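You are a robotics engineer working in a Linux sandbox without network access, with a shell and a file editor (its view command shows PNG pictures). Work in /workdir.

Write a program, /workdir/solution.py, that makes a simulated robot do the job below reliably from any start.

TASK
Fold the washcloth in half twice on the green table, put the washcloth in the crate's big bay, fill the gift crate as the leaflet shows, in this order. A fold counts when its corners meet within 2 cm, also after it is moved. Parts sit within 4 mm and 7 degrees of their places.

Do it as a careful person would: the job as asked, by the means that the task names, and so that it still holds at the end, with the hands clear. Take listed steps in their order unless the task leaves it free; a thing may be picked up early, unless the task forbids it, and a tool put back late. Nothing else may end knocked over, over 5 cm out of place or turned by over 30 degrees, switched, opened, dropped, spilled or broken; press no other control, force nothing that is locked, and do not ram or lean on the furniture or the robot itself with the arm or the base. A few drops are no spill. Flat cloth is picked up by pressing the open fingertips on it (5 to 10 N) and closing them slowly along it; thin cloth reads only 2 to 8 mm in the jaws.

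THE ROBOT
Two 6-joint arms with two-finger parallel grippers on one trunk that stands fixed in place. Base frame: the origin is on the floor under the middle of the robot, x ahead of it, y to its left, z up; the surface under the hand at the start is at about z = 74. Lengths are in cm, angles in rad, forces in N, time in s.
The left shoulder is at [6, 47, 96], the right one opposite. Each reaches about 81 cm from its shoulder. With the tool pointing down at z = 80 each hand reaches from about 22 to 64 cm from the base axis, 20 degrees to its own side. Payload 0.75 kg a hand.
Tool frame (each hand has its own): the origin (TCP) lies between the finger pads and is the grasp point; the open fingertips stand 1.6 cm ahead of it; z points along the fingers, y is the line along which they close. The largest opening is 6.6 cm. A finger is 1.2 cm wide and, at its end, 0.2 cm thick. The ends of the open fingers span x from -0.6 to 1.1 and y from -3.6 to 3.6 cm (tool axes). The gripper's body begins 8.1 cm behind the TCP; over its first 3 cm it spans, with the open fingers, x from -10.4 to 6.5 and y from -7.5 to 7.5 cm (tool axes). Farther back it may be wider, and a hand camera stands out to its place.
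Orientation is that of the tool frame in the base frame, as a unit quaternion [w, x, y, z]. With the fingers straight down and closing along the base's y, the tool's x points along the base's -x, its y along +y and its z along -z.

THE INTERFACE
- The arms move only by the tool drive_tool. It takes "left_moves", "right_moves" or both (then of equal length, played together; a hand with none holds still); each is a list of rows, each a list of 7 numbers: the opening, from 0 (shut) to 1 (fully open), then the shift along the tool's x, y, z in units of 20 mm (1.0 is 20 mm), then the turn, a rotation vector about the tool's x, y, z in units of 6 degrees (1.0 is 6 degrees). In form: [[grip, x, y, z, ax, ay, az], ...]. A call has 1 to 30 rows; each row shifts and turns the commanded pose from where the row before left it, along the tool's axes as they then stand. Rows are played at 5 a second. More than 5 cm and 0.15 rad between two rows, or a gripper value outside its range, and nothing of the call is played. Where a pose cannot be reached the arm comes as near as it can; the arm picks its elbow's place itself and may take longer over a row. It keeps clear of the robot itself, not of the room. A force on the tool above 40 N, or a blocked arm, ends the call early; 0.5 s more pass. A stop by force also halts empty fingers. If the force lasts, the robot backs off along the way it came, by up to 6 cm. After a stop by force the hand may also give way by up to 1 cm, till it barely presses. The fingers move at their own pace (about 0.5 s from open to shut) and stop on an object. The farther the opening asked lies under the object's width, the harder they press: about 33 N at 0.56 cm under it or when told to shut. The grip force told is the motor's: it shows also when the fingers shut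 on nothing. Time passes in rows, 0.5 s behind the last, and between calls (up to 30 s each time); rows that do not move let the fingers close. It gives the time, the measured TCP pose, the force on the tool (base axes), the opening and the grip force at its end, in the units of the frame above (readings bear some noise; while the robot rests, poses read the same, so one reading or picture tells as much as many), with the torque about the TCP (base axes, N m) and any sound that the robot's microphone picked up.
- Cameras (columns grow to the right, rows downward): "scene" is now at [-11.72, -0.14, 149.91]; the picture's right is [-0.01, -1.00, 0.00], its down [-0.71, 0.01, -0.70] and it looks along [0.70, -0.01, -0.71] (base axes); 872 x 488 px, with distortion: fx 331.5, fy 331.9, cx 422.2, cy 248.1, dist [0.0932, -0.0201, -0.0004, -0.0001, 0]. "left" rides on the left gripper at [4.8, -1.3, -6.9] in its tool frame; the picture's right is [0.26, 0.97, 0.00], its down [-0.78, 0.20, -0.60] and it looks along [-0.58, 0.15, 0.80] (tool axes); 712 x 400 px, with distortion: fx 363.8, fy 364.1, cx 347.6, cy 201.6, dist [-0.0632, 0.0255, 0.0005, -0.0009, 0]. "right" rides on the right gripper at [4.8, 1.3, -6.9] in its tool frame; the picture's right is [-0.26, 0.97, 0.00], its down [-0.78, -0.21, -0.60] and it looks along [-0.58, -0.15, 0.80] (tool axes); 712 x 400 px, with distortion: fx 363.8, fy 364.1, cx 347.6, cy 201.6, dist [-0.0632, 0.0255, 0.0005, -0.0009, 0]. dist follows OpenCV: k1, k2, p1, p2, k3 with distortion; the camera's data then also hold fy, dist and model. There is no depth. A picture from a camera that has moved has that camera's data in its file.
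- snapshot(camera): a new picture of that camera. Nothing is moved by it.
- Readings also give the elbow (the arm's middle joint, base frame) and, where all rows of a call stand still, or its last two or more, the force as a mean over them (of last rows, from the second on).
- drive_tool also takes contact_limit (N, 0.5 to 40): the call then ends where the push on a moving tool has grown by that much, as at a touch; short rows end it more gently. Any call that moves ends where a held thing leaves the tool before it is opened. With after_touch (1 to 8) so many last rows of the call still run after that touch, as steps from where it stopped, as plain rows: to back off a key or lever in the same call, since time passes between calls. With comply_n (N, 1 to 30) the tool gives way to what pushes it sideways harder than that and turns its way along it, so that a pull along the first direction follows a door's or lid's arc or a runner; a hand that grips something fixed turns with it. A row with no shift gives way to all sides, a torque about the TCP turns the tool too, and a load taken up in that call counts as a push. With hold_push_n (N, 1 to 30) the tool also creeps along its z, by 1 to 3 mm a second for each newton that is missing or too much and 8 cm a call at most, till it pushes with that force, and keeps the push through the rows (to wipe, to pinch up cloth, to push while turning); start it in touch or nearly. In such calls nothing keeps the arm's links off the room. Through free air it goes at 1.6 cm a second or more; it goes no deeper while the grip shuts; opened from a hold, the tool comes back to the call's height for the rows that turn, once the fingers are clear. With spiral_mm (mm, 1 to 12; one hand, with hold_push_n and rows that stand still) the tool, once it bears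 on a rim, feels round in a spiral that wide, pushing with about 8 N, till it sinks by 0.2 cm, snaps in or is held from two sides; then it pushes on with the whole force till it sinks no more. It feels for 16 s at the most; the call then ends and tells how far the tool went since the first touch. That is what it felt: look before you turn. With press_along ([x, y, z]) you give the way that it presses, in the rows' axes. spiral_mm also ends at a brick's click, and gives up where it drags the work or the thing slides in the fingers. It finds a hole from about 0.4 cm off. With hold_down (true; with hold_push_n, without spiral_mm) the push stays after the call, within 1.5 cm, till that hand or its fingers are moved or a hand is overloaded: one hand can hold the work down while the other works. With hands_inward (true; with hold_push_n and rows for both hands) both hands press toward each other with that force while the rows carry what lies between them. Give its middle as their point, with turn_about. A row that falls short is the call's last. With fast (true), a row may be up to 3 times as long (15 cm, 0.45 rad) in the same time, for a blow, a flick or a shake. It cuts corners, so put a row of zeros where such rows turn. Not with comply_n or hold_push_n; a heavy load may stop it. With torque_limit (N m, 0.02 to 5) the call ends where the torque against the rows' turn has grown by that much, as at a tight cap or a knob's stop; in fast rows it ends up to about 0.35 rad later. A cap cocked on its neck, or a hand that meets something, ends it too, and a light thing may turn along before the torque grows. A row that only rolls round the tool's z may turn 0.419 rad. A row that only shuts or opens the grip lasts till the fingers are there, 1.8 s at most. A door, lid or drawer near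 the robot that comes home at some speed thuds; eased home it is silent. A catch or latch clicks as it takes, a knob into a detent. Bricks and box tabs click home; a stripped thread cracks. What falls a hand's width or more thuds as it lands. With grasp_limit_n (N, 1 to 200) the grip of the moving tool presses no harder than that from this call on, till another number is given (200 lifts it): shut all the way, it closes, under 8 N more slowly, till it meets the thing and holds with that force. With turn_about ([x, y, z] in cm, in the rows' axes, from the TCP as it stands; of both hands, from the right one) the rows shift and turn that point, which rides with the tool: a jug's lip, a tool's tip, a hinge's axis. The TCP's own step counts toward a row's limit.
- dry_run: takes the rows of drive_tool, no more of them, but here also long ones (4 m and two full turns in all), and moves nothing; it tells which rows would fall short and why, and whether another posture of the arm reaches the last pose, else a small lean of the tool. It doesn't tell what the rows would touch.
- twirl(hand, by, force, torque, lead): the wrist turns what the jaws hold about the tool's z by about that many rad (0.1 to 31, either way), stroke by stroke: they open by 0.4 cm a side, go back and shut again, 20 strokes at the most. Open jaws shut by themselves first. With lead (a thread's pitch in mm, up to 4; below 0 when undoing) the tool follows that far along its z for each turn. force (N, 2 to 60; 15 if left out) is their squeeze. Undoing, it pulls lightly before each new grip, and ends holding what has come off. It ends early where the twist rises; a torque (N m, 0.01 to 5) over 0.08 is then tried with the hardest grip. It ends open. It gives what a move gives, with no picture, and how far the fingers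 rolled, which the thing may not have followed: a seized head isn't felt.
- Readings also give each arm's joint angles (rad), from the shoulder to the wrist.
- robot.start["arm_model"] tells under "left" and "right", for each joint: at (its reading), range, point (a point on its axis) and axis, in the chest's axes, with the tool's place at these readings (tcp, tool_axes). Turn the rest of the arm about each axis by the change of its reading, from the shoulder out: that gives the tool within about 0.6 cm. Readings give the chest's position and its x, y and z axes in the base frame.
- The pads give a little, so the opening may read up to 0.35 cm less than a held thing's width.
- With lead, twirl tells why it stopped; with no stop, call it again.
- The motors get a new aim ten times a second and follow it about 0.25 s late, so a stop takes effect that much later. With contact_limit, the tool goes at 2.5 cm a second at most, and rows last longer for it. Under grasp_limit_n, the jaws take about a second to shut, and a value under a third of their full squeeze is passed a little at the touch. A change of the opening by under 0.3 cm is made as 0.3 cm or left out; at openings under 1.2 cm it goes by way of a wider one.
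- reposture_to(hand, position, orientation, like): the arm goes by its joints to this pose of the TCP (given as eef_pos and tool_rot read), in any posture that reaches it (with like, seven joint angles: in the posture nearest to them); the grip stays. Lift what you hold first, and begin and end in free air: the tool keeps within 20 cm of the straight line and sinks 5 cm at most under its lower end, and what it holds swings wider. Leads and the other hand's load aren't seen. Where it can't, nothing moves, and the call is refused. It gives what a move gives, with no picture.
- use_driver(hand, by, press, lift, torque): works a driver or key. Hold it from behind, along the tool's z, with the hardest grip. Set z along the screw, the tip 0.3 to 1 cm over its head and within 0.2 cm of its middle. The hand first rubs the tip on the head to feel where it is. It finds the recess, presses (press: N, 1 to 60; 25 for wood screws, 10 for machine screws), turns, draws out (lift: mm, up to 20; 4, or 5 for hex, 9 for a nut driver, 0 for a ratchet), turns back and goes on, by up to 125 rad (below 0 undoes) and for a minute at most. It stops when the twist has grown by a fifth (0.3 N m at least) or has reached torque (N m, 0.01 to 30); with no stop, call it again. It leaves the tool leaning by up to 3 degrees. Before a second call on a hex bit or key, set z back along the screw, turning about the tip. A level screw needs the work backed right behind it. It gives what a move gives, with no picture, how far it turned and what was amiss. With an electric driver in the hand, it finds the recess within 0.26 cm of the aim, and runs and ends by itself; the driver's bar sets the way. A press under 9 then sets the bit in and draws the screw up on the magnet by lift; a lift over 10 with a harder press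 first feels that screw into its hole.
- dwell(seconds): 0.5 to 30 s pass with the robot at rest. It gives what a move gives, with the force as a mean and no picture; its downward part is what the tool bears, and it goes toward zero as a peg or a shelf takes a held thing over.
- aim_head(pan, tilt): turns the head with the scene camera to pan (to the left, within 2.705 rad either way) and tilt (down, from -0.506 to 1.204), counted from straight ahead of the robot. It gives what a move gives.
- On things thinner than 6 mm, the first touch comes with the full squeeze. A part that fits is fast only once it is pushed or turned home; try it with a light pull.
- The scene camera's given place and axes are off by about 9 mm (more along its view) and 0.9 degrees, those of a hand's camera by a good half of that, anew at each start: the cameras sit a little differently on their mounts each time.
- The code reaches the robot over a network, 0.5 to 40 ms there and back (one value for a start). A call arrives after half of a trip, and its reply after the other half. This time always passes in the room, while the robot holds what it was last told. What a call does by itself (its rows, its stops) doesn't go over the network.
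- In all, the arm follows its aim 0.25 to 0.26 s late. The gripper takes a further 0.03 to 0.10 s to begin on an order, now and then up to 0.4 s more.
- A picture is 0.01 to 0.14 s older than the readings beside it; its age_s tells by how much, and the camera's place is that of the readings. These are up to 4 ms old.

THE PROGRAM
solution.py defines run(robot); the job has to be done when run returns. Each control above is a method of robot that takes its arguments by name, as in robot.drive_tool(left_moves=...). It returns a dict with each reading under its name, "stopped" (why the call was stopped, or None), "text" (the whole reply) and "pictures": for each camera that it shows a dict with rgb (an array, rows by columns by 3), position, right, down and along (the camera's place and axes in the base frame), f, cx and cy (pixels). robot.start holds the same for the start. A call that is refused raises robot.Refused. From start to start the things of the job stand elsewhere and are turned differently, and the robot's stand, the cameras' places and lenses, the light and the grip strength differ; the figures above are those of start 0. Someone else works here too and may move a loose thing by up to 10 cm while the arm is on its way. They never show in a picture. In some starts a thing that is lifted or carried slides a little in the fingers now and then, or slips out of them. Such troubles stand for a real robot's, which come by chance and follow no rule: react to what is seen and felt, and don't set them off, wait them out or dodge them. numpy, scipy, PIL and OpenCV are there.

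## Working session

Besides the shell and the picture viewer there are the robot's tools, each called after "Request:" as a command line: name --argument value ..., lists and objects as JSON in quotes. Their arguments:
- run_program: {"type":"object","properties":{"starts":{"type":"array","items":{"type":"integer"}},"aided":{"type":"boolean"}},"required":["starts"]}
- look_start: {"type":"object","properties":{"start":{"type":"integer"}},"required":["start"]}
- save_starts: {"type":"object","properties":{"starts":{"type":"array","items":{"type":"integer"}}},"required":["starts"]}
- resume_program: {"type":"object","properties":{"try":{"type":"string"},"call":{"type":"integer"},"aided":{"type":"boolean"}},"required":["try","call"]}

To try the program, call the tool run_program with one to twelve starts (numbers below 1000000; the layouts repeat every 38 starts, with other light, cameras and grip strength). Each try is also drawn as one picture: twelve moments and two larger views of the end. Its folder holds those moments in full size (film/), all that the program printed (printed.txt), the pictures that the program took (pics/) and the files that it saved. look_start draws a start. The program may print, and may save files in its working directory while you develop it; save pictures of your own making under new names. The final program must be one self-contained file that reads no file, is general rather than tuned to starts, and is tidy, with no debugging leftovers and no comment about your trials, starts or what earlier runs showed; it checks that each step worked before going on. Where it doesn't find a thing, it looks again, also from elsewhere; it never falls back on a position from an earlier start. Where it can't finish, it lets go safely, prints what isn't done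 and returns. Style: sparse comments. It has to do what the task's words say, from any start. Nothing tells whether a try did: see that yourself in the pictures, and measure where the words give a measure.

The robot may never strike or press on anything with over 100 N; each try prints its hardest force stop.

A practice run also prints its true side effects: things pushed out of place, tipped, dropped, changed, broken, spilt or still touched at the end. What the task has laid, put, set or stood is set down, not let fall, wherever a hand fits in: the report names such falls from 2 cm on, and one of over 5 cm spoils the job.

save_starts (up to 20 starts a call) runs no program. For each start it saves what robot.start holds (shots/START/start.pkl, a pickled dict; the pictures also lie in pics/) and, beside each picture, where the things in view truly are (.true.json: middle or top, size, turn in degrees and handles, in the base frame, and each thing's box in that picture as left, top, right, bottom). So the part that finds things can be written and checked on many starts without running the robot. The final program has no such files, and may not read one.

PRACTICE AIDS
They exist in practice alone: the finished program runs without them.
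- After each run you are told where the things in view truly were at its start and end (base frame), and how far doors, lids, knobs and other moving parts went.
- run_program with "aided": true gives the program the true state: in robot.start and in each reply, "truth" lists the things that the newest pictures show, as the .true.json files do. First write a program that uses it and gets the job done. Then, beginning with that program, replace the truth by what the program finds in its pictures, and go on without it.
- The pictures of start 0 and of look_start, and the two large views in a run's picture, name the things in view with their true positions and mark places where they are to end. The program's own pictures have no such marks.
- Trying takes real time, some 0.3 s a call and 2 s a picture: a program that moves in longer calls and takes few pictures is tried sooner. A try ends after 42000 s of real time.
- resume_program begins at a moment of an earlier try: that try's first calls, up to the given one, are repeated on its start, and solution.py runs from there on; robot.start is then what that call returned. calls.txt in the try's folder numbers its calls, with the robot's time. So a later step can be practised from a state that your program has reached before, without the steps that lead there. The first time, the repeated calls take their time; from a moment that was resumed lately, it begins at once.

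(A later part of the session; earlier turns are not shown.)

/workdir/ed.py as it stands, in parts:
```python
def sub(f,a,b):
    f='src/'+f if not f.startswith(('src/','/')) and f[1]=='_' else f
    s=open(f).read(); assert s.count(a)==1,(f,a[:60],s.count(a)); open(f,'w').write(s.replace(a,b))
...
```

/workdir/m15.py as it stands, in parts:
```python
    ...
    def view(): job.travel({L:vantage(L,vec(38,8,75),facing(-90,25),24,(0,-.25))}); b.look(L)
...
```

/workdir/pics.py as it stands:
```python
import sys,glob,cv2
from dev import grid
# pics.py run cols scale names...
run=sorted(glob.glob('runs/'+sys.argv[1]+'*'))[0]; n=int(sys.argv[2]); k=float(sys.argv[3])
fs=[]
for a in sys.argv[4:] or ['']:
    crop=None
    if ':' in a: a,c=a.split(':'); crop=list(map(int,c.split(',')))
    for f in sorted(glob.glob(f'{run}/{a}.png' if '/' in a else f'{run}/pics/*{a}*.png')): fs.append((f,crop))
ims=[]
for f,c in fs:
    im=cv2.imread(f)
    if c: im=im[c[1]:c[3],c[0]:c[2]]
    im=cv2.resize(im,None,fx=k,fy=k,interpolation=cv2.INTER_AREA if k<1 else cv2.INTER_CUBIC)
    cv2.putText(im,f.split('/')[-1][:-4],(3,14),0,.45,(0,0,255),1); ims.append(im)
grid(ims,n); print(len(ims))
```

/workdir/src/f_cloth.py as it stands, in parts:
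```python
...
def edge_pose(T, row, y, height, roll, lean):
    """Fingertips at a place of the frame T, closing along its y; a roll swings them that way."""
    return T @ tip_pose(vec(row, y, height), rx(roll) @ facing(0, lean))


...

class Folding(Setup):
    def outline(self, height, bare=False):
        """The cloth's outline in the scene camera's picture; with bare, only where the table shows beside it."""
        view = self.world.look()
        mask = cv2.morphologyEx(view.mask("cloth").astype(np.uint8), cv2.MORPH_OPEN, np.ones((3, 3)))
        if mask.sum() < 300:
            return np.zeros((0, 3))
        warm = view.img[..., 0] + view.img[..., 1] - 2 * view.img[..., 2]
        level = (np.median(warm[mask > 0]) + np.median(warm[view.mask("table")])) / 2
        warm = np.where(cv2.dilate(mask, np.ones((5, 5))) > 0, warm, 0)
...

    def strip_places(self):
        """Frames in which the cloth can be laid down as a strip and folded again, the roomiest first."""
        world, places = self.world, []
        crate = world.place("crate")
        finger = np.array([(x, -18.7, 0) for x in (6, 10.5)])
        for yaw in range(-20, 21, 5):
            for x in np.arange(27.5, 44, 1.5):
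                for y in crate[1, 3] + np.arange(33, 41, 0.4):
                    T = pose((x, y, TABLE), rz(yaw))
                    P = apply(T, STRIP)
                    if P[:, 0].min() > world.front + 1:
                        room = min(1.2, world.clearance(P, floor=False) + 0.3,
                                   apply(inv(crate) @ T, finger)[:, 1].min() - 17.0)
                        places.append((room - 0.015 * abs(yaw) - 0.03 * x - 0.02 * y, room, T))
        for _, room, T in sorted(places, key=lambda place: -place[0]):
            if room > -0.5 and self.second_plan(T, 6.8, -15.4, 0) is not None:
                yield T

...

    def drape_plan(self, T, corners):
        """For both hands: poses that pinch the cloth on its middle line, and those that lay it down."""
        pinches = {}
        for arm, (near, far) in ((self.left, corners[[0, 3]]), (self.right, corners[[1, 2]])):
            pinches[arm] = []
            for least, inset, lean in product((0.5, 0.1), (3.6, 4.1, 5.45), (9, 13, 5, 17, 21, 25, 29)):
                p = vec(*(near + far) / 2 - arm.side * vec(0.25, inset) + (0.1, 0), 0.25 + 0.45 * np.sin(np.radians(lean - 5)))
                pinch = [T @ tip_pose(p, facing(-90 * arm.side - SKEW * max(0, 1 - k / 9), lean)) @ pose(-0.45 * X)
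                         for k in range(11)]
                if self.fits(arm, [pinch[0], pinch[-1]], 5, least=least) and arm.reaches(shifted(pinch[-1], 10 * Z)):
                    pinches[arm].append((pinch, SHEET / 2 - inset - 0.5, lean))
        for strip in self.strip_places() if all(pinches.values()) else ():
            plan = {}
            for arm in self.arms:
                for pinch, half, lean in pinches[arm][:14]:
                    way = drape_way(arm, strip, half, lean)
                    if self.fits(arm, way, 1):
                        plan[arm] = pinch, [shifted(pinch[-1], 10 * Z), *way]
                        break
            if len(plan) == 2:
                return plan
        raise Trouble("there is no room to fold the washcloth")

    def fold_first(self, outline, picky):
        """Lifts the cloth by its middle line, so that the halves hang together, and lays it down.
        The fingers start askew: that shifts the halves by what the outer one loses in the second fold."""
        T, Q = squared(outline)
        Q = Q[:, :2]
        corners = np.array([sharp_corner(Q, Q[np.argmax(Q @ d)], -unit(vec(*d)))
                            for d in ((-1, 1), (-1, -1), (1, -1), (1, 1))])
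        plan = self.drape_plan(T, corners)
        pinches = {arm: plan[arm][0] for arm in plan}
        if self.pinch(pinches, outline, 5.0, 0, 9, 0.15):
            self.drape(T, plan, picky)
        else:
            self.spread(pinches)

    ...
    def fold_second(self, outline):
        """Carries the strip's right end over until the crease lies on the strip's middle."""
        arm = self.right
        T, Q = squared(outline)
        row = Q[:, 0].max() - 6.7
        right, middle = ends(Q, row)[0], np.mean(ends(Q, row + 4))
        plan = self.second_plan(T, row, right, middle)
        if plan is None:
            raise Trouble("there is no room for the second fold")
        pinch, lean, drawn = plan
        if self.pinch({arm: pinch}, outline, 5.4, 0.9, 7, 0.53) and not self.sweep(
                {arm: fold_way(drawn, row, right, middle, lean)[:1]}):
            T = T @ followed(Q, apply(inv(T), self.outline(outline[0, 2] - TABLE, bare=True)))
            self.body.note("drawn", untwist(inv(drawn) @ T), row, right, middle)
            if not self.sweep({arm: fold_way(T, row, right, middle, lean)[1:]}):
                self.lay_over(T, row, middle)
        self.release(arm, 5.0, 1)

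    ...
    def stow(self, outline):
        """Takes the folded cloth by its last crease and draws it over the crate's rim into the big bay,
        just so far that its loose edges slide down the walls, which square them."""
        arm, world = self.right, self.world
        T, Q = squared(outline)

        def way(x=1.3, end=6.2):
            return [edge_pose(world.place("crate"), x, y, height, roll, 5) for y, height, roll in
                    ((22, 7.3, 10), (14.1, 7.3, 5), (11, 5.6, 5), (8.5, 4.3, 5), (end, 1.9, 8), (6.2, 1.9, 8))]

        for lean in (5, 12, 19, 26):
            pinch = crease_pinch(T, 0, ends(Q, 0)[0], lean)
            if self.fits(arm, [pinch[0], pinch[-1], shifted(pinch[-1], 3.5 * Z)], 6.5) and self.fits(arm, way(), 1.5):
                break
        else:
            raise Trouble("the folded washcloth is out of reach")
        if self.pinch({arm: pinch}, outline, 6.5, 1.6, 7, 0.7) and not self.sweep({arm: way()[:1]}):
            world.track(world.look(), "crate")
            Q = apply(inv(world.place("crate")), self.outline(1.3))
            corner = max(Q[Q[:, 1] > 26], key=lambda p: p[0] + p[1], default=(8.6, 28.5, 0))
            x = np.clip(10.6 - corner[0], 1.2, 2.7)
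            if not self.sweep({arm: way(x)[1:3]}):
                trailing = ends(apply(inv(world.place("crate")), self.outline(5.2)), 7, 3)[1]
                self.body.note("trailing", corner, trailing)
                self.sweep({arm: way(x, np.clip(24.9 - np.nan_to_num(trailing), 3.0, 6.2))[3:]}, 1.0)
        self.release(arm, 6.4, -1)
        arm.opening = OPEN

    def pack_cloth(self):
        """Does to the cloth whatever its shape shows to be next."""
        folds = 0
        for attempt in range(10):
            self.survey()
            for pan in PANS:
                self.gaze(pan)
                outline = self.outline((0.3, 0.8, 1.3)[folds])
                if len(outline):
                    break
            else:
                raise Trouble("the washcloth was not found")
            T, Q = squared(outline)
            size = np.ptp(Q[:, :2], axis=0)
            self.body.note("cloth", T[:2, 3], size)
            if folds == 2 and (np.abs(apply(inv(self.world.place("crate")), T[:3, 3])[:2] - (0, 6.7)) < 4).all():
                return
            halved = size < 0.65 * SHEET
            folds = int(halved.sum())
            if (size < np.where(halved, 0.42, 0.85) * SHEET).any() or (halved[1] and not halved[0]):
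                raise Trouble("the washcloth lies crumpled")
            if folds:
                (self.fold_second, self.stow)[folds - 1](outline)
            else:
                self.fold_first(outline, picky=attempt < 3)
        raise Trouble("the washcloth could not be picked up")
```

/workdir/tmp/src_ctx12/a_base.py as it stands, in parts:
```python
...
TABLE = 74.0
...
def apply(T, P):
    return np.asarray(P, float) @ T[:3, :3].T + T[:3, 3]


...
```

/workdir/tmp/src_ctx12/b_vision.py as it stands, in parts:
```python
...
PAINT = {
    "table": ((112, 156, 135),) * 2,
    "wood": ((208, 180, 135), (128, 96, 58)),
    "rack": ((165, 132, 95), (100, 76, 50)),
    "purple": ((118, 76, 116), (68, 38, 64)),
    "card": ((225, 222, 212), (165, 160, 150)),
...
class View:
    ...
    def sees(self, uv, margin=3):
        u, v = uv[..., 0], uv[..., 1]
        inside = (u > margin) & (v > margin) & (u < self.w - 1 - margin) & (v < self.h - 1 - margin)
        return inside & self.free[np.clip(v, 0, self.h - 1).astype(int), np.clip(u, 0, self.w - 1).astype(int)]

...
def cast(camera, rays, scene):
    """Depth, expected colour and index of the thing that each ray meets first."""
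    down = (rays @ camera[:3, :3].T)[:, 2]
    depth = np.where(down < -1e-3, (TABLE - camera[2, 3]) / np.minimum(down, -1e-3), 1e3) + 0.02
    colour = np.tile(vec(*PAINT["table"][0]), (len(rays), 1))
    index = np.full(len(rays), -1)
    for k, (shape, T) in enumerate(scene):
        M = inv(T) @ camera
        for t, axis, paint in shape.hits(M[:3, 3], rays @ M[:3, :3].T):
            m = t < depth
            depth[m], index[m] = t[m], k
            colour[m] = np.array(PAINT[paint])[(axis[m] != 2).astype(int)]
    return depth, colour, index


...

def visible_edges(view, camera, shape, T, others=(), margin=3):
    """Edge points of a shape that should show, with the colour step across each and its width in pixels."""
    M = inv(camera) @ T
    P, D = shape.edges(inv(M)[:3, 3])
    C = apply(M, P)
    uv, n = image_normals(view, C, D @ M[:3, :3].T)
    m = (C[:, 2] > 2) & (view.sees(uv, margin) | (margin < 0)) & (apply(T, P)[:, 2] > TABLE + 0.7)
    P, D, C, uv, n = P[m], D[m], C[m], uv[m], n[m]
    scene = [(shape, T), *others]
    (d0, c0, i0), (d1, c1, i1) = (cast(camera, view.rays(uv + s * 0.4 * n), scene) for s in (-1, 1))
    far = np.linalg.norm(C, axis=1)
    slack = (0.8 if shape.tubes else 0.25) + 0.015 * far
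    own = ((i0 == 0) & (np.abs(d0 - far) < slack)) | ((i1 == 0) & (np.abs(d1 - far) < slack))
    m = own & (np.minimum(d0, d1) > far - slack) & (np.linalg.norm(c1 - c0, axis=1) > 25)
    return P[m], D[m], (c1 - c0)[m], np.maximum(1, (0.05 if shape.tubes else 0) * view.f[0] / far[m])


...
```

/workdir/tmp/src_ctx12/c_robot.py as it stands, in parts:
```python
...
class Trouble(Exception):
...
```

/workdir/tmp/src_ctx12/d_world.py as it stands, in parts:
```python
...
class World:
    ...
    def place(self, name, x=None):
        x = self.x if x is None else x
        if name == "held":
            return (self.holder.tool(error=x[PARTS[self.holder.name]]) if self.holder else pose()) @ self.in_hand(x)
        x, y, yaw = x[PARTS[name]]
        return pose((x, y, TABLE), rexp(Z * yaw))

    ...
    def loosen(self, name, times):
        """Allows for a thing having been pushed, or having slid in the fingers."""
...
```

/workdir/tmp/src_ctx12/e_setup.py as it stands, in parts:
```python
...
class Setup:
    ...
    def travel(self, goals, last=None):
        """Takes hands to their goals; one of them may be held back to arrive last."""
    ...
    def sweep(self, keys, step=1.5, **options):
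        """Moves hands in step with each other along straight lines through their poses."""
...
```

```bash
cd /workdir && grep -h "CORNERS \(before stow\|end\|before fold_second\)" runs/075_*/log.txt | sed 's/CORNERS//; s/  */ /g' | cut -c1-200; cat lab2.py m35.py
```

```text
041 before fold_second [ 45. 16.6 74.3 47.8 -13. 74.4 48.4 -11.8 74.9 46.1 17.8 74.8] xy [29.73 28.6 1.63 1.34 30.85 29.69] 3d 30.85
068 before stow [45.7 12.5 74.3 46.2 12.3 76.1 46.6 13.6 75.4 46.6 13.6 74.8] xy [0.54 1.42 1.42 1.36 1.36 0. ] 3d 1.88
088 end [ 46.4 -19.4 75. 46.7 -19.6 77.3 47. -18.8 77.1 47.3 -18.8 75.7] xy [0.36 0.85 1.08 0.85 1. 0.3 ] 3d 2.33
043 before fold_second [55.8 19.6 74.3 49.8 -9.6 74.4 50.5 -8.3 74.9 56.4 20.6 74.8] xy [29.81 28.4 1.17 1.48 30.91 29.5 ] 3d 30.92
068 before stow [54.5 10.9 74.3 53.7 11. 76.4 54.4 12.4 75.4 55.1 12. 74.8] xy [0.81 1.5 1.25 1.57 1.72 0.81] 3d 2.35
088 end [ 47.4 -13.8 77. 46.3 -15. 78.2 46. -13.9 78.5 46.9 -14.1 77.5] xy [1.63 1.4 0.58 1.14 1.08 0.92] 3d 2.05
039 before fold_second [44.7 21. 74.3 45.2 -8.7 74.4 46. -7.5 74.8 45.9 22.2 74.8] xy [29.7 28.53 1.7 1.44 30.91 29.7 ] 3d 30.91
063 before stow [45.8 12.9 74.3 46. 13. 76.2 46.8 14.1 75.4 47. 14. 74.7] xy [0.22 1.56 1.63 1.36 1.41 0.22] 3d 2.06
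085 end [ 46.3 -13.8 75.8 46.4 -14.8 77.3 47.2 -13.9 77. 47.3 -13.9 76.3] xy [1. 0.91 1. 1.2 1.27 0.1 ] 3d 1.81
043 before fold_second [ 45.2 11.2 74.3 47.3 -18.5 74.4 47.7 -17.3 74.9 46.3 12.1 74.8] xy [29.77 28.61 1.42 1.26 30.62 29.43] 3d 30.62
069 before stow [45.4 11.9 74.3 45.7 11.5 76.2 45.4 13.4 75.4 46.5 12.8 74.8] xy [0.5 1.5 1.42 1.92 1.53 1.25] 3d 2.08
090 end [ 47.5 -23.9 75. 47. -25.3 76.8 46.8 -23.8 76.1 47.6 -23.9 75.5] xy [1.49 0.71 0.1 1.51 1.52 0.81] 3d 2.33
def rel(job,tag,T=None,look=True):
    if look: job.world.look()
    t=job.body.robot.truth.get('washcloth',[{}])[0]; C=np.array(t.get('own_corners',np.zeros((4,3))))
    C=apply(inv(job.world.place('crate') if T is None else T),C); D=C[:,None]-C
    C=C[np.argsort(C[:,2])] if tag.startswith('!') else C
    note('REL',tag,C[0],'top',C[1]-C[0],'3rd',C[2]-C[0],'2nd',C[3]-C[0],'xy',np.linalg.norm(D[...,:2],axis=2).max(),'3d',np.linalg.norm(D,axis=2).max(),'w',job.right.width)
    return C
def fold2(self,outline,pts,dx=0.4):
    arm = self.right
    T, Q = squared(outline)
    row = Q[:, 0].max() - 6.7
    (right, _), (_, left), middle = ends(Q, row), ends(Q, row - 3, 2.5), np.mean(ends(Q, row + 4))
    pinch, lean, drawn = self.second_plan(T, row, right, middle)
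    if self.pinch({arm: pinch}, outline, 5.4, 0.9, 7, 0.53) and not self.sweep({arm: fold_way(drawn, row, right, middle, lean)[:1]}):
        T = T @ followed(Q, apply(inv(T), self.outline(outline[0, 2] - TABLE, bare=True)))
        stop = 2 * middle - right - 4.65
        note('frame',row,right,middle,left,stop); rel(self,'start',T,False)
        for dy,h,roll,look in pts:
            self.sweep({arm:[edge_pose(T,row+dx,stop+dy,h,roll,lean)]})
            if look:
                Q = apply(inv(T), self.outline(1.2, bare=True))
                crease, end = ends(Q[Q[:, 1] < middle + 4], row + 0.5, 2)[0], ends(Q, row - 3, 2.5)[1]
                note('crease',(dy,h),crease-middle,end-left,'net',crease-middle-end+left); rel(self,'at',T,False)
    self.release(arm, 5.0, 1); rel(self,'released',T)
    self.park(); Q=apply(inv(T),self.outline(1.2,bare=True)); rel(self,'parked',T,False)
    note('crease after',ends(Q,row+.5,2),ends(Q,row-3,2.5),ends(Q,row+4,1.5))
def stow2(self, outline, pts, side=-0.6, wide=6.4):
    arm, world = self.right, self.world
    T, Q = squared(outline); crate=world.place('crate'); lean=5
    pinch = crease_pinch(T, 0, ends(Q, 0)[0], lean)
    rel(self,'before',None,False)
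    if not self.pinch({arm: pinch}, outline, 6.5, 1.6, 7, 0.7): return note('missed')
    rel(self,'pinched')
    for x,y,h,roll in pts:
        self.sweep({arm:[edge_pose(crate,x,y,h,roll,lean)]}); rel(self,f'y{y} h{h}')
    self.release(arm, wide, side); rel(self,'released')
def square(self, ys, x=2.5, h=0.9, lean=-15):
    arm, crate = self.right, self.world.place('crate')
    P=lambda y,h,l=lean: crate@tip_pose(vec(x,y,h),facing(90,l))
    arm.opening=5.5
    self.travel({arm:P(ys[0]+1,7.5)}); self.body.settle({arm:P(ys[0]+1,7.5)},.2)
    self.sweep({arm:[P(ys[0],4),P(ys[0],h)]},.8); rel(self,'down')
    for y in ys[1:]:
        self.sweep({arm:[P(y,h)]},.4); rel(self,f'push {y}')
    self.sweep({arm:[P(ys[-1]-1,h+.3),P(ys[-1]-1,8)]},1); rel(self,'up')
    self.park(); rel(self,'end')
def stow3(self, outline, opening=6.5, bunch=1.6, heights=(.6,.8), rolls=(8,12), push=7, end_roll=8, ys=(6.4,)):
    arm, world = self.right, self.world
    T, Q = squared(outline); crate=world.place('crate'); lean=5
    pinch = edge_pinch(T, 0, ends(Q, 0)[0], lean, opening, bunch, heights, rolls)
    rel(self,'before',None,False)
    if not self.pinch({arm: pinch}, outline, opening, bunch, push, 0.7): return note('missed')
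    rel(self,'pinched')
    P=lambda y,h,roll:edge_pose(crate,1.4,y,h,roll,lean)
    self.sweep({arm:[P(22,7.3,10),P(14.1,7.3,5),P(11,5.6,5)]})
    note('lag',ends(apply(inv(crate), self.outline(5.2)), 7, 3)[1]); rel(self,'rim',None,False)
    self.sweep({arm:[P(8.5,4.3,5)]},1.0)
    for y in ys: self.sweep({arm:[P(y,1.9,end_roll)]},1.0); rel(self,f'y{y}')
    self.release(arm, 6.4, -1); rel(self,'released')
@guarded
def run(robot):
    job=Job(robot); rl=job.release
    def release(arm,o,s):
        if o>6: rel(job,'held')
        rl(arm,o,s)
    job.release=release
    do_steps(job,last=1); rel(job,'end',None,False)
```

```bash
cd /workdir && ls runs/076_start170/film runs/076_start170/pics | head -70 | tr '\n' ' '; python3 pics.py 076_start170 2 2.2 $(ls runs/076_start170/pics | grep 'scene.png' | sed -n '13,16p' | sed 's/.png/:330,210,620,380/')
```

```text
runs/076_start170/film: 00_0s.png 01_36s.png 02_70s.png 03_101s.png 04_123s.png 05_161s.png 06_216s.png 07_260s.png 08_305s.png 09_350s.png 10_411s.png 11_485s.png  runs/076_start170/pics: 000_left.json 000_left.png 000_right.json 000_right.png 000_scene.json 000_scene.png 005_left.json 005_left.png 006_right.json 006_right.png 008_scene.json 008_scene.png 010_left.json 010_left.png 011_right.json 011_right.png 014_left.json 014_left.png 015_right.json 015_right.png 018_left.json 018_left.png 019_right.json 019_right.png 023_left.json 023_left.png 027_scene.json 027_scene.png 028_scene.json 028_scene.png 035_scene.json 035_scene.png 044_scene.json 044_scene.png 051_scene.json 051_scene.png 052_scene.json 052_scene.png 055_scene.json 055_scene.png 063_scene.json 063_scene.png 065_scene.json 065_scene.png 067_scene.json 067_scene.png 069_scene.json 069_scene.png 072_scene.json 072_scene.png 077_scene.json 077_scene.png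 078_scene.json 078_scene.png 085_scene.json 4
```

View /workdir/tmp/m.png

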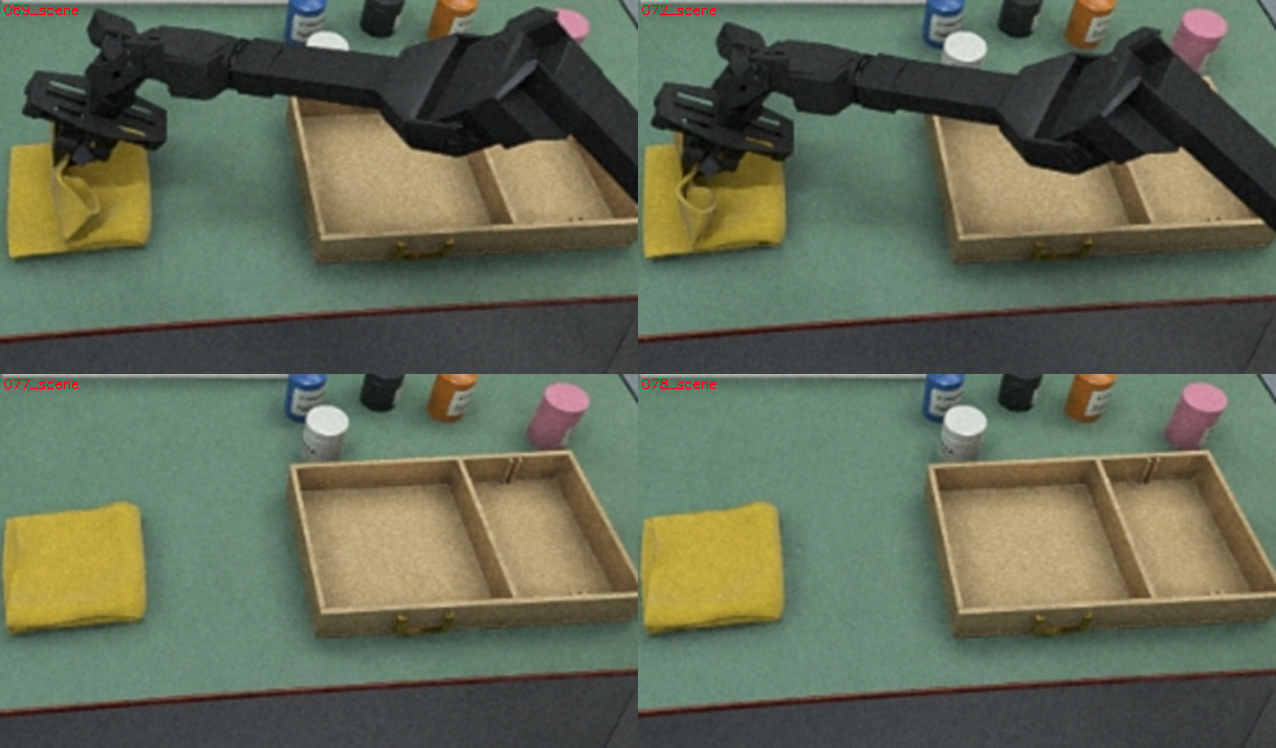

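```bash
cd /workdir && python3 pics.py 076_start170 2 2.2 $(ls runs/076_start170/pics | grep 'scene.png' | sed -n '18,21p' | sed 's/.png/:400,210,690,380/')
```

```text
4
```

View /workdir/tmp/m.png

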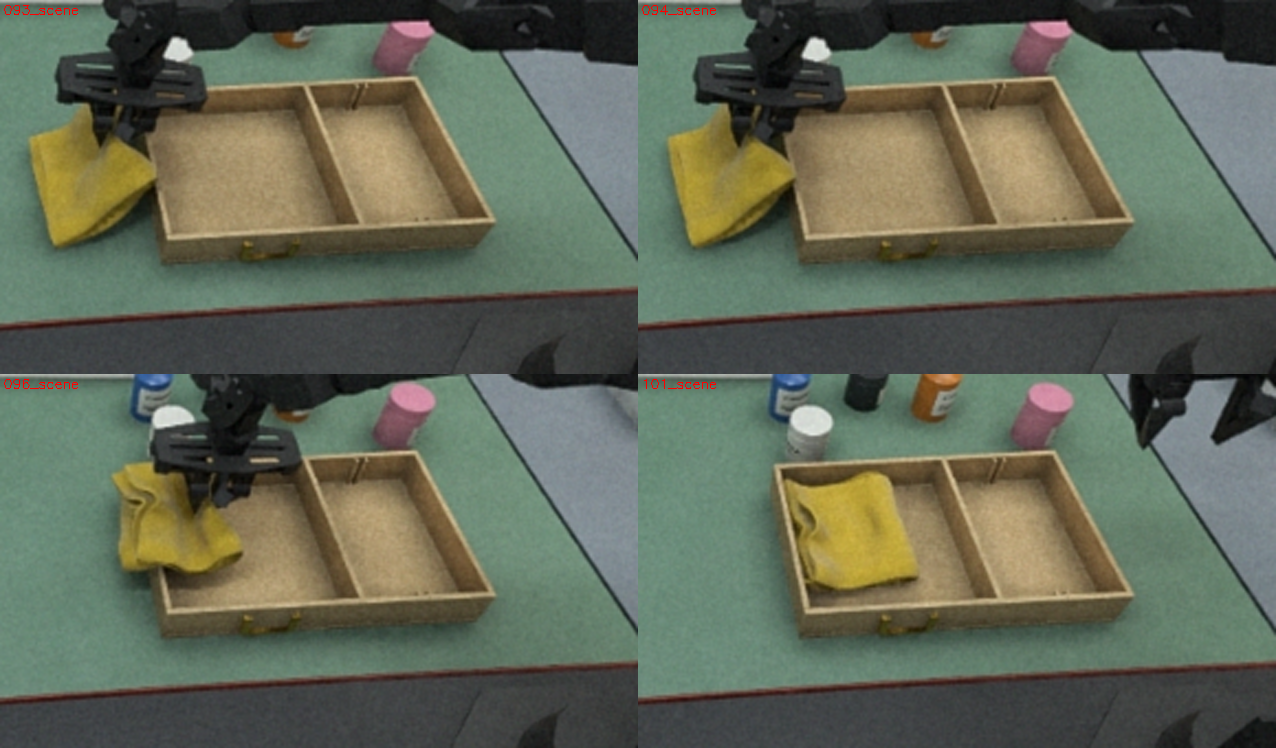

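```bash
cd /workdir && grep -H "trailing\|REL\| pinch \|lifted" runs/075_*/log.txt | sed 's/runs.075_start//; s/.log.txt//; s/  */ /g' | grep -v "^[0-9]*:0[2345]" | cut -c1-200; grep "REL" runs/074_*/log.txt | sed 's/  */ /g' | cut -c1-160 | tail -24
```

```text
119:075 pinch None (([-1.03 0.97 0.4 ] 1.14))
119:077 lifted None (1.09)
119:082 trailing [ 7.86 29.12 1.3 ] 19.63
119:084 REL held [ 8.37 15.3 1. ] top [-0.1 -0.3 2.2] 3rd [0.5 0.6 2.1] 2nd [0.9 0.6 0.7] xy 1.35 3d 2.24 w 1.07
119:088 REL end [ 8.37 15.3 1. ] top [ 0.3 -0.2 2.3] 3rd [0.6 0.6 2.1] 2nd [0.9 0.6 0.7] xy 1.08 3d 2.33 w 6.37
125:075 pinch None (([-0.96 1.3 0.33] 1.22))
125:077 lifted None (1.12)
125:082 trailing [ 7.77 29.01 1.3 ] 20.12
125:084 REL held [ 9.12 16.72 3. ] top [-1.59 -1.11 1.3 ] 3rd [-1.4 -0.11 1.5 ] 2nd [-0.5 -0.3 0.5] xy 1.94 3d 2.34 w 1.12
125:088 REL end [ 9.12 16.72 3. ] top [-1.09 -1.21 1.2 ] 3rd [-1.4 -0.11 1.5 ] 2nd [-0.5 -0.3 0.5] xy 1.63 3d 2.05 w 6.37
135:072 pinch None (([-1.18 1.36 0.48] 1.11))
135:074 lifted None (1.03)
135:079 trailing [ 7.73 28.65 1.3 ] 19.73
135:081 REL held [ 8.26 15.99 1.8 ] top [-0.6 -1.1 1.5] 3rd [ 0.8 -0.1 1.2] 2nd [ 1. -0.2 0.5] xy 1.84 3d 2.09 w 1.00
135:085 REL end [ 8.26 15.99 1.8 ] top [ 0.1 -1. 1.5] 3rd [ 0.9 -0.1 1.2] 2nd [ 1. -0.1 0.5] xy 1.27 3d 1.81 w 6.40
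80:077 pinch None (([-0.82 1.26 0.42] 1.27))
80:079 lifted None (1.15)
80:084 trailing [ 7.87 30.13 1.3 ] 20.87
80:086 REL held [ 9.16 15.64 1. ] top [-0.62 -1.49 1.8 ] 3rd [-0.7 0.11 1.1 ] 2nd [0. 0. 0.5] xy 1.62 3d 2.42 w 1.06
80:090 REL end [ 9.16 15.64 1. ] top [-0.52 -1.39 1.8 ] 3rd [-0.7 0.11 1.1 ] 2nd [ 0.1 -0. 0.5] xy 1.52 3d 2.33 w 6.36
063 REL before [ 7.91 46.13 0.3 ] top [0.5 0.1 1.8] 3rd [1.3 0.6 1.1] 2nd [1. 1.3 0.5] xy 1.64 3d 1.87 w 5.00
075 REL pinched [ 8.81 45.63 0.3 ] top [0.5 0. 1.8] 3rd [1.3 0.5 1.1] 2nd [1.1 1.2 0.5] xy 1.63 3d 1.87 w 1.42
077 REL rim [ 8.69 16.43 5.7 ] top [ 1.1 -1.1 1.8] 3rd [ 1.6 -1.1 1.3] 2nd [1.6 0.4 1.2] xy 1.94 3d 2.38 w 1.42
080 REL y6.4 [ 7.39 15.82 1.2 ] top [ 0.9 -0.7 2.6] 3rd [ 1.7 -0.4 2. ] 2nd [1.4 0.3 2. ] xy 1.75 3d 2.84 w 1.46
082 REL y4.5 [ 7.29 14.52 0.9 ] top [ 0.8 -0.5 2. ] 3rd [ 1.6 -0.1 1.2] 2nd [1.3 1.2 0.6] xy 1.77 3d 2.26 w 1.48
084 REL released [ 7.29 14.52 0.9 ] top [ 0.9 -0.7 2. ] 3rd [ 1.6 -0.1 1.2] 2nd [1.3 1.2 0.6] xy 1.94 3d 2.39 w 6.39
```

```bash
cd /workdir && ls runs/076_start170/pics | grep png | tail -8 | tr '\n' ' '; python3 - <<'E'
import cv2,numpy as np,glob
fs=sorted(glob.glob('runs/076_start170/pics/*_left.png'))
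a=cv2.imread(fs[-1]); b=cv2.imread('runs/076_start179/pics/381_scene.png'); 
c=cv2.imread(fs[2]); d=cv2.imread(fs[3])
b=cv2.resize(b[290:370,300:442],(712,400),interpolation=cv2.INTER_CUBIC)
cv2.imwrite('tmp/m.png',np.vstack([np.hstack([a,b]),np.hstack([c,d])]))
E
```

```text
343_right.png 345_left.png 352_scene.png 353_right.png 360_left.png 362_scene.png 363_right.png 372_right.png 
```

View /workdir/tmp/m.png

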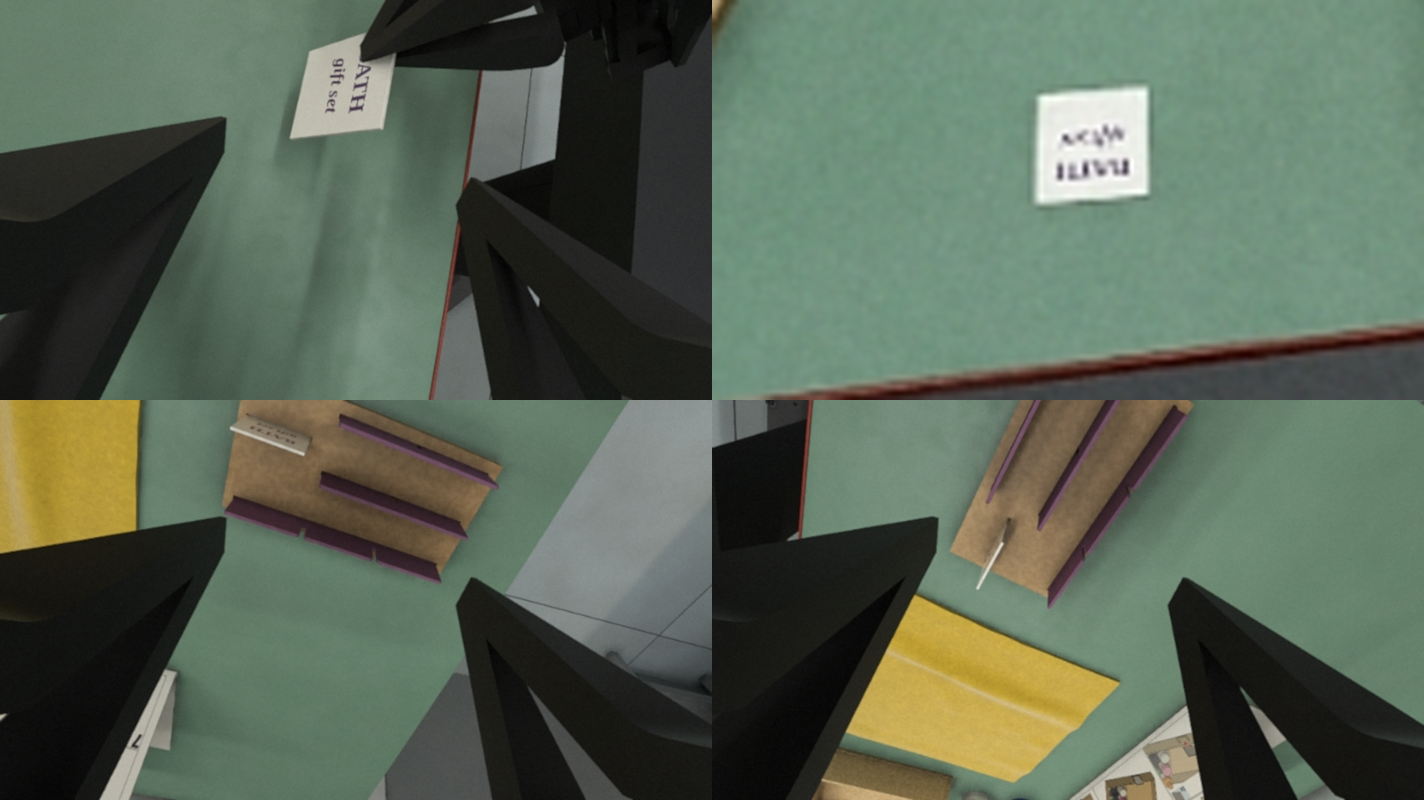

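```bash
cd /workdir
python3 - <<'E'
from ed import *
# vision: flat things
sub('b_vision.py','''            colour[m] = np.array(PAINT[paint])[(axis[m] != 2).astype(int)]''','''            colour[m] = np.array(PAINT[paint])[(np.abs(T[2, axis[m]]) < 0.7).astype(int)]''')
sub('b_vision.py','''    m = (C[:, 2] > 2) & (view.sees(uv, margin) | (margin < 0)) & (apply(T, P)[:, 2] > TABLE + 0.7)
''','''    height = apply(T, P)[:, 2] - TABLE
    m = (C[:, 2] > 2) & view.sees(uv) & (height > min(0.7, height.max() - 0.5))
''')
sub('b_vision.py','def visible_edges(view, camera, shape, T, others=(), margin=3):','def visible_edges(view, camera, shape, T, others=()):')
# cloth: room
sub('f_cloth.py','''class Folding(Setup):
''','''class Cramped(Trouble):
    pass


class Folding(Setup):
''')
sub('f_cloth.py','''    def strip_places(self):''','''    def make_room(self):
        """Draws the crate 2 cm away from the cloth, by the wall between its bays."""
        arm, crate = self.right, self.world.place("crate")
        way = [edge_pose(crate, 0, y, height, 0, 5) for y, height in ((0, 8), (0, 3.5), (-3.7, 3.5), (-1, 3.5), (-1, 8))]
        arm.opening = 1.0
        self.travel({arm: way[0]})
        self.sweep({arm: way[1:]}, 0.8)
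        self.world.loosen("crate", 0.7)

    def strip_places(self, least):''')
sub('f_cloth.py','''            if room > -0.5 and self''','''            if room > least and self''')
sub('f_cloth.py','def drape_plan(self, T, corners):','def drape_plan(self, T, corners, room):')
sub('f_cloth.py','in self.strip_places() if','in self.strip_places(room) if')
sub('f_cloth.py','raise Trouble("there is no room to fold','raise Cramped("there is no room to fold')
sub('f_cloth.py','raise Trouble("there is no room for the second','raise Cramped("there is no room for the second')
sub('f_cloth.py','def fold_first(self, outline, picky):','def fold_first(self, outline, room, picky):')
sub('f_cloth.py','self.drape_plan(T, corners)','self.drape_plan(T, corners, room)')
sub('f_cloth.py','''        folds = 0
''','''        folds = nudges = 0
''')
sub('f_cloth.py','''            if folds:
                (self.fold_second, self.stow)[folds - 1](outline)
            else:
                self.fold_first(outline, picky=attempt < 3)
''','''            try:
                if folds:
                    (self.fold_second, self.stow)[folds - 1](outline)
                else:
                    self.fold_first(outline, -0.5 if nudges else 0.5, picky=attempt < 3 + nudges)
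            except Cramped:
                if nudges == 2:
                    raise
                nudges += 1
                self.make_room()
''')
sub('f_cloth.py','for attempt in range(10):','for attempt in range(12):')
sub('f_cloth.py','def way(x=1.3, end=6.2):','def way(x=1.3, end=6.0):')
sub('f_cloth.py','(6.2, 1.9, 8))]','(6.0, 1.9, 8))]')
sub('f_cloth.py','np.clip(24.9 - np.nan_to_num(trailing), 3.0, 6.2)','np.clip(24.6 - np.nan_to_num(trailing), 3.0, 6.0)')
E
grep -n "visible_edges\|margin" src/*.py | cut -c1-150; cat res.sh; cat m32.py | head -20; grep -n "def resumed" -A12 *.py | head -30; grep CHECKPOINT runs/075_start119/log.txt runs/075_start135/log.txt; tail -2 runs/075_start119/calls.txt
```

```text
src/b_vision.py:103:    def sees(self, uv, margin=3):
src/b_vision.py:105:        inside = (u > margin) & (v > margin) & (u < self.w - 1 - margin) & (v < self.h - 1 - margin)
src/b_vision.py:206:def visible_edges(view, camera, shape, T, others=()):
src/b_vision.py:307:        return visible_edges(view, T @ inv(M), shape, T, others)
#!/bin/bash
# res.sh RUN tag : embeds a checkpoint in tmp/res.py
python3 - $1 $2 <<'PY'
import sys,glob,base64,re
d=sorted(glob.glob('runs/'+sys.argv[1]+'*'))[0]
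n=re.findall(r'CHECKPOINT '+sys.argv[2]+r' call (\d+)',open(d+'/log.txt').read())[-1]
b=base64.b64encode(open(f'{d}/cp_{sys.argv[2]}.pkl','rb').read()).decode()
open('tmp/res.py','w').write(f'''BLOB = "{b}"
def resumed(robot, cls):
    import base64
    job = cls.__new__(cls); keep = robot.start
    if 'left_joint angles' not in keep: robot.start = robot.dwell(seconds=0.5)
    job.__init__(robot); restore(job, base64.b64decode(BLOB), {n} + robot.n)
    return job
''')
print('resume',d,'call',n)
PY
def tips(job,tag):
    out=[]
    for a in job.arms:
        out+=[a.name,apply(a.tool(),1.6*Z),'miss',(a.tool()-a.target())[:3,3],'w',a.width,'F',a.force]
    note('TIPS',tag,*out,'dist',np.linalg.norm(apply(job.left.tool(),1.6*Z)-apply(job.right.tool(),1.6*Z)))
def cs(job,tag,hands=True):
    job.world.look()
    C=np.array(job.body.robot.truth['washcloth'][0]['own_corners'])
    note('CS',tag,C.ravel().round(1))
    if hands:
        for a in job.arms: job.body.robot.snapshot(camera=a.name)
@guarded
def run(robot):
    import base64
    job=resumed(robot,Job); body=job.body
    T,plan=pickle.loads(base64.b64decode(PLAN)); plan=dict(zip(job.arms,plan))
    body.call('dwell',seconds=0.5)
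    for a in job.arms: a.opening=0; a.aim=a.q
    for a in job.arms: body.anchor(a)
    job.drape(T,plan,True)
runs/075_start119/log.txt:019 CHECKPOINT s0 call 19
runs/075_start119/log.txt:022 CHECKPOINT pre_fold_first call 22
runs/075_start119/log.txt:041 CHECKPOINT pre_fold_second call 41
runs/075_start119/log.txt:068 CHECKPOINT pre_stow call 68
runs/075_start119/log.txt:088 CHECKPOINT s1 call 88
runs/075_start135/log.txt:019 CHECKPOINT s0 call 19
runs/075_start135/log.txt:022 CHECKPOINT pre_fold_first call 22
runs/075_start135/log.txt:039 CHECKPOINT pre_fold_second call 39
runs/075_start135/log.txt:063 CHECKPOINT pre_stow call 63
runs/075_start135/log.txt:085 CHECKPOINT s1 call 85
87 124.1 s snapshot
88 124.4 s snapshot
```

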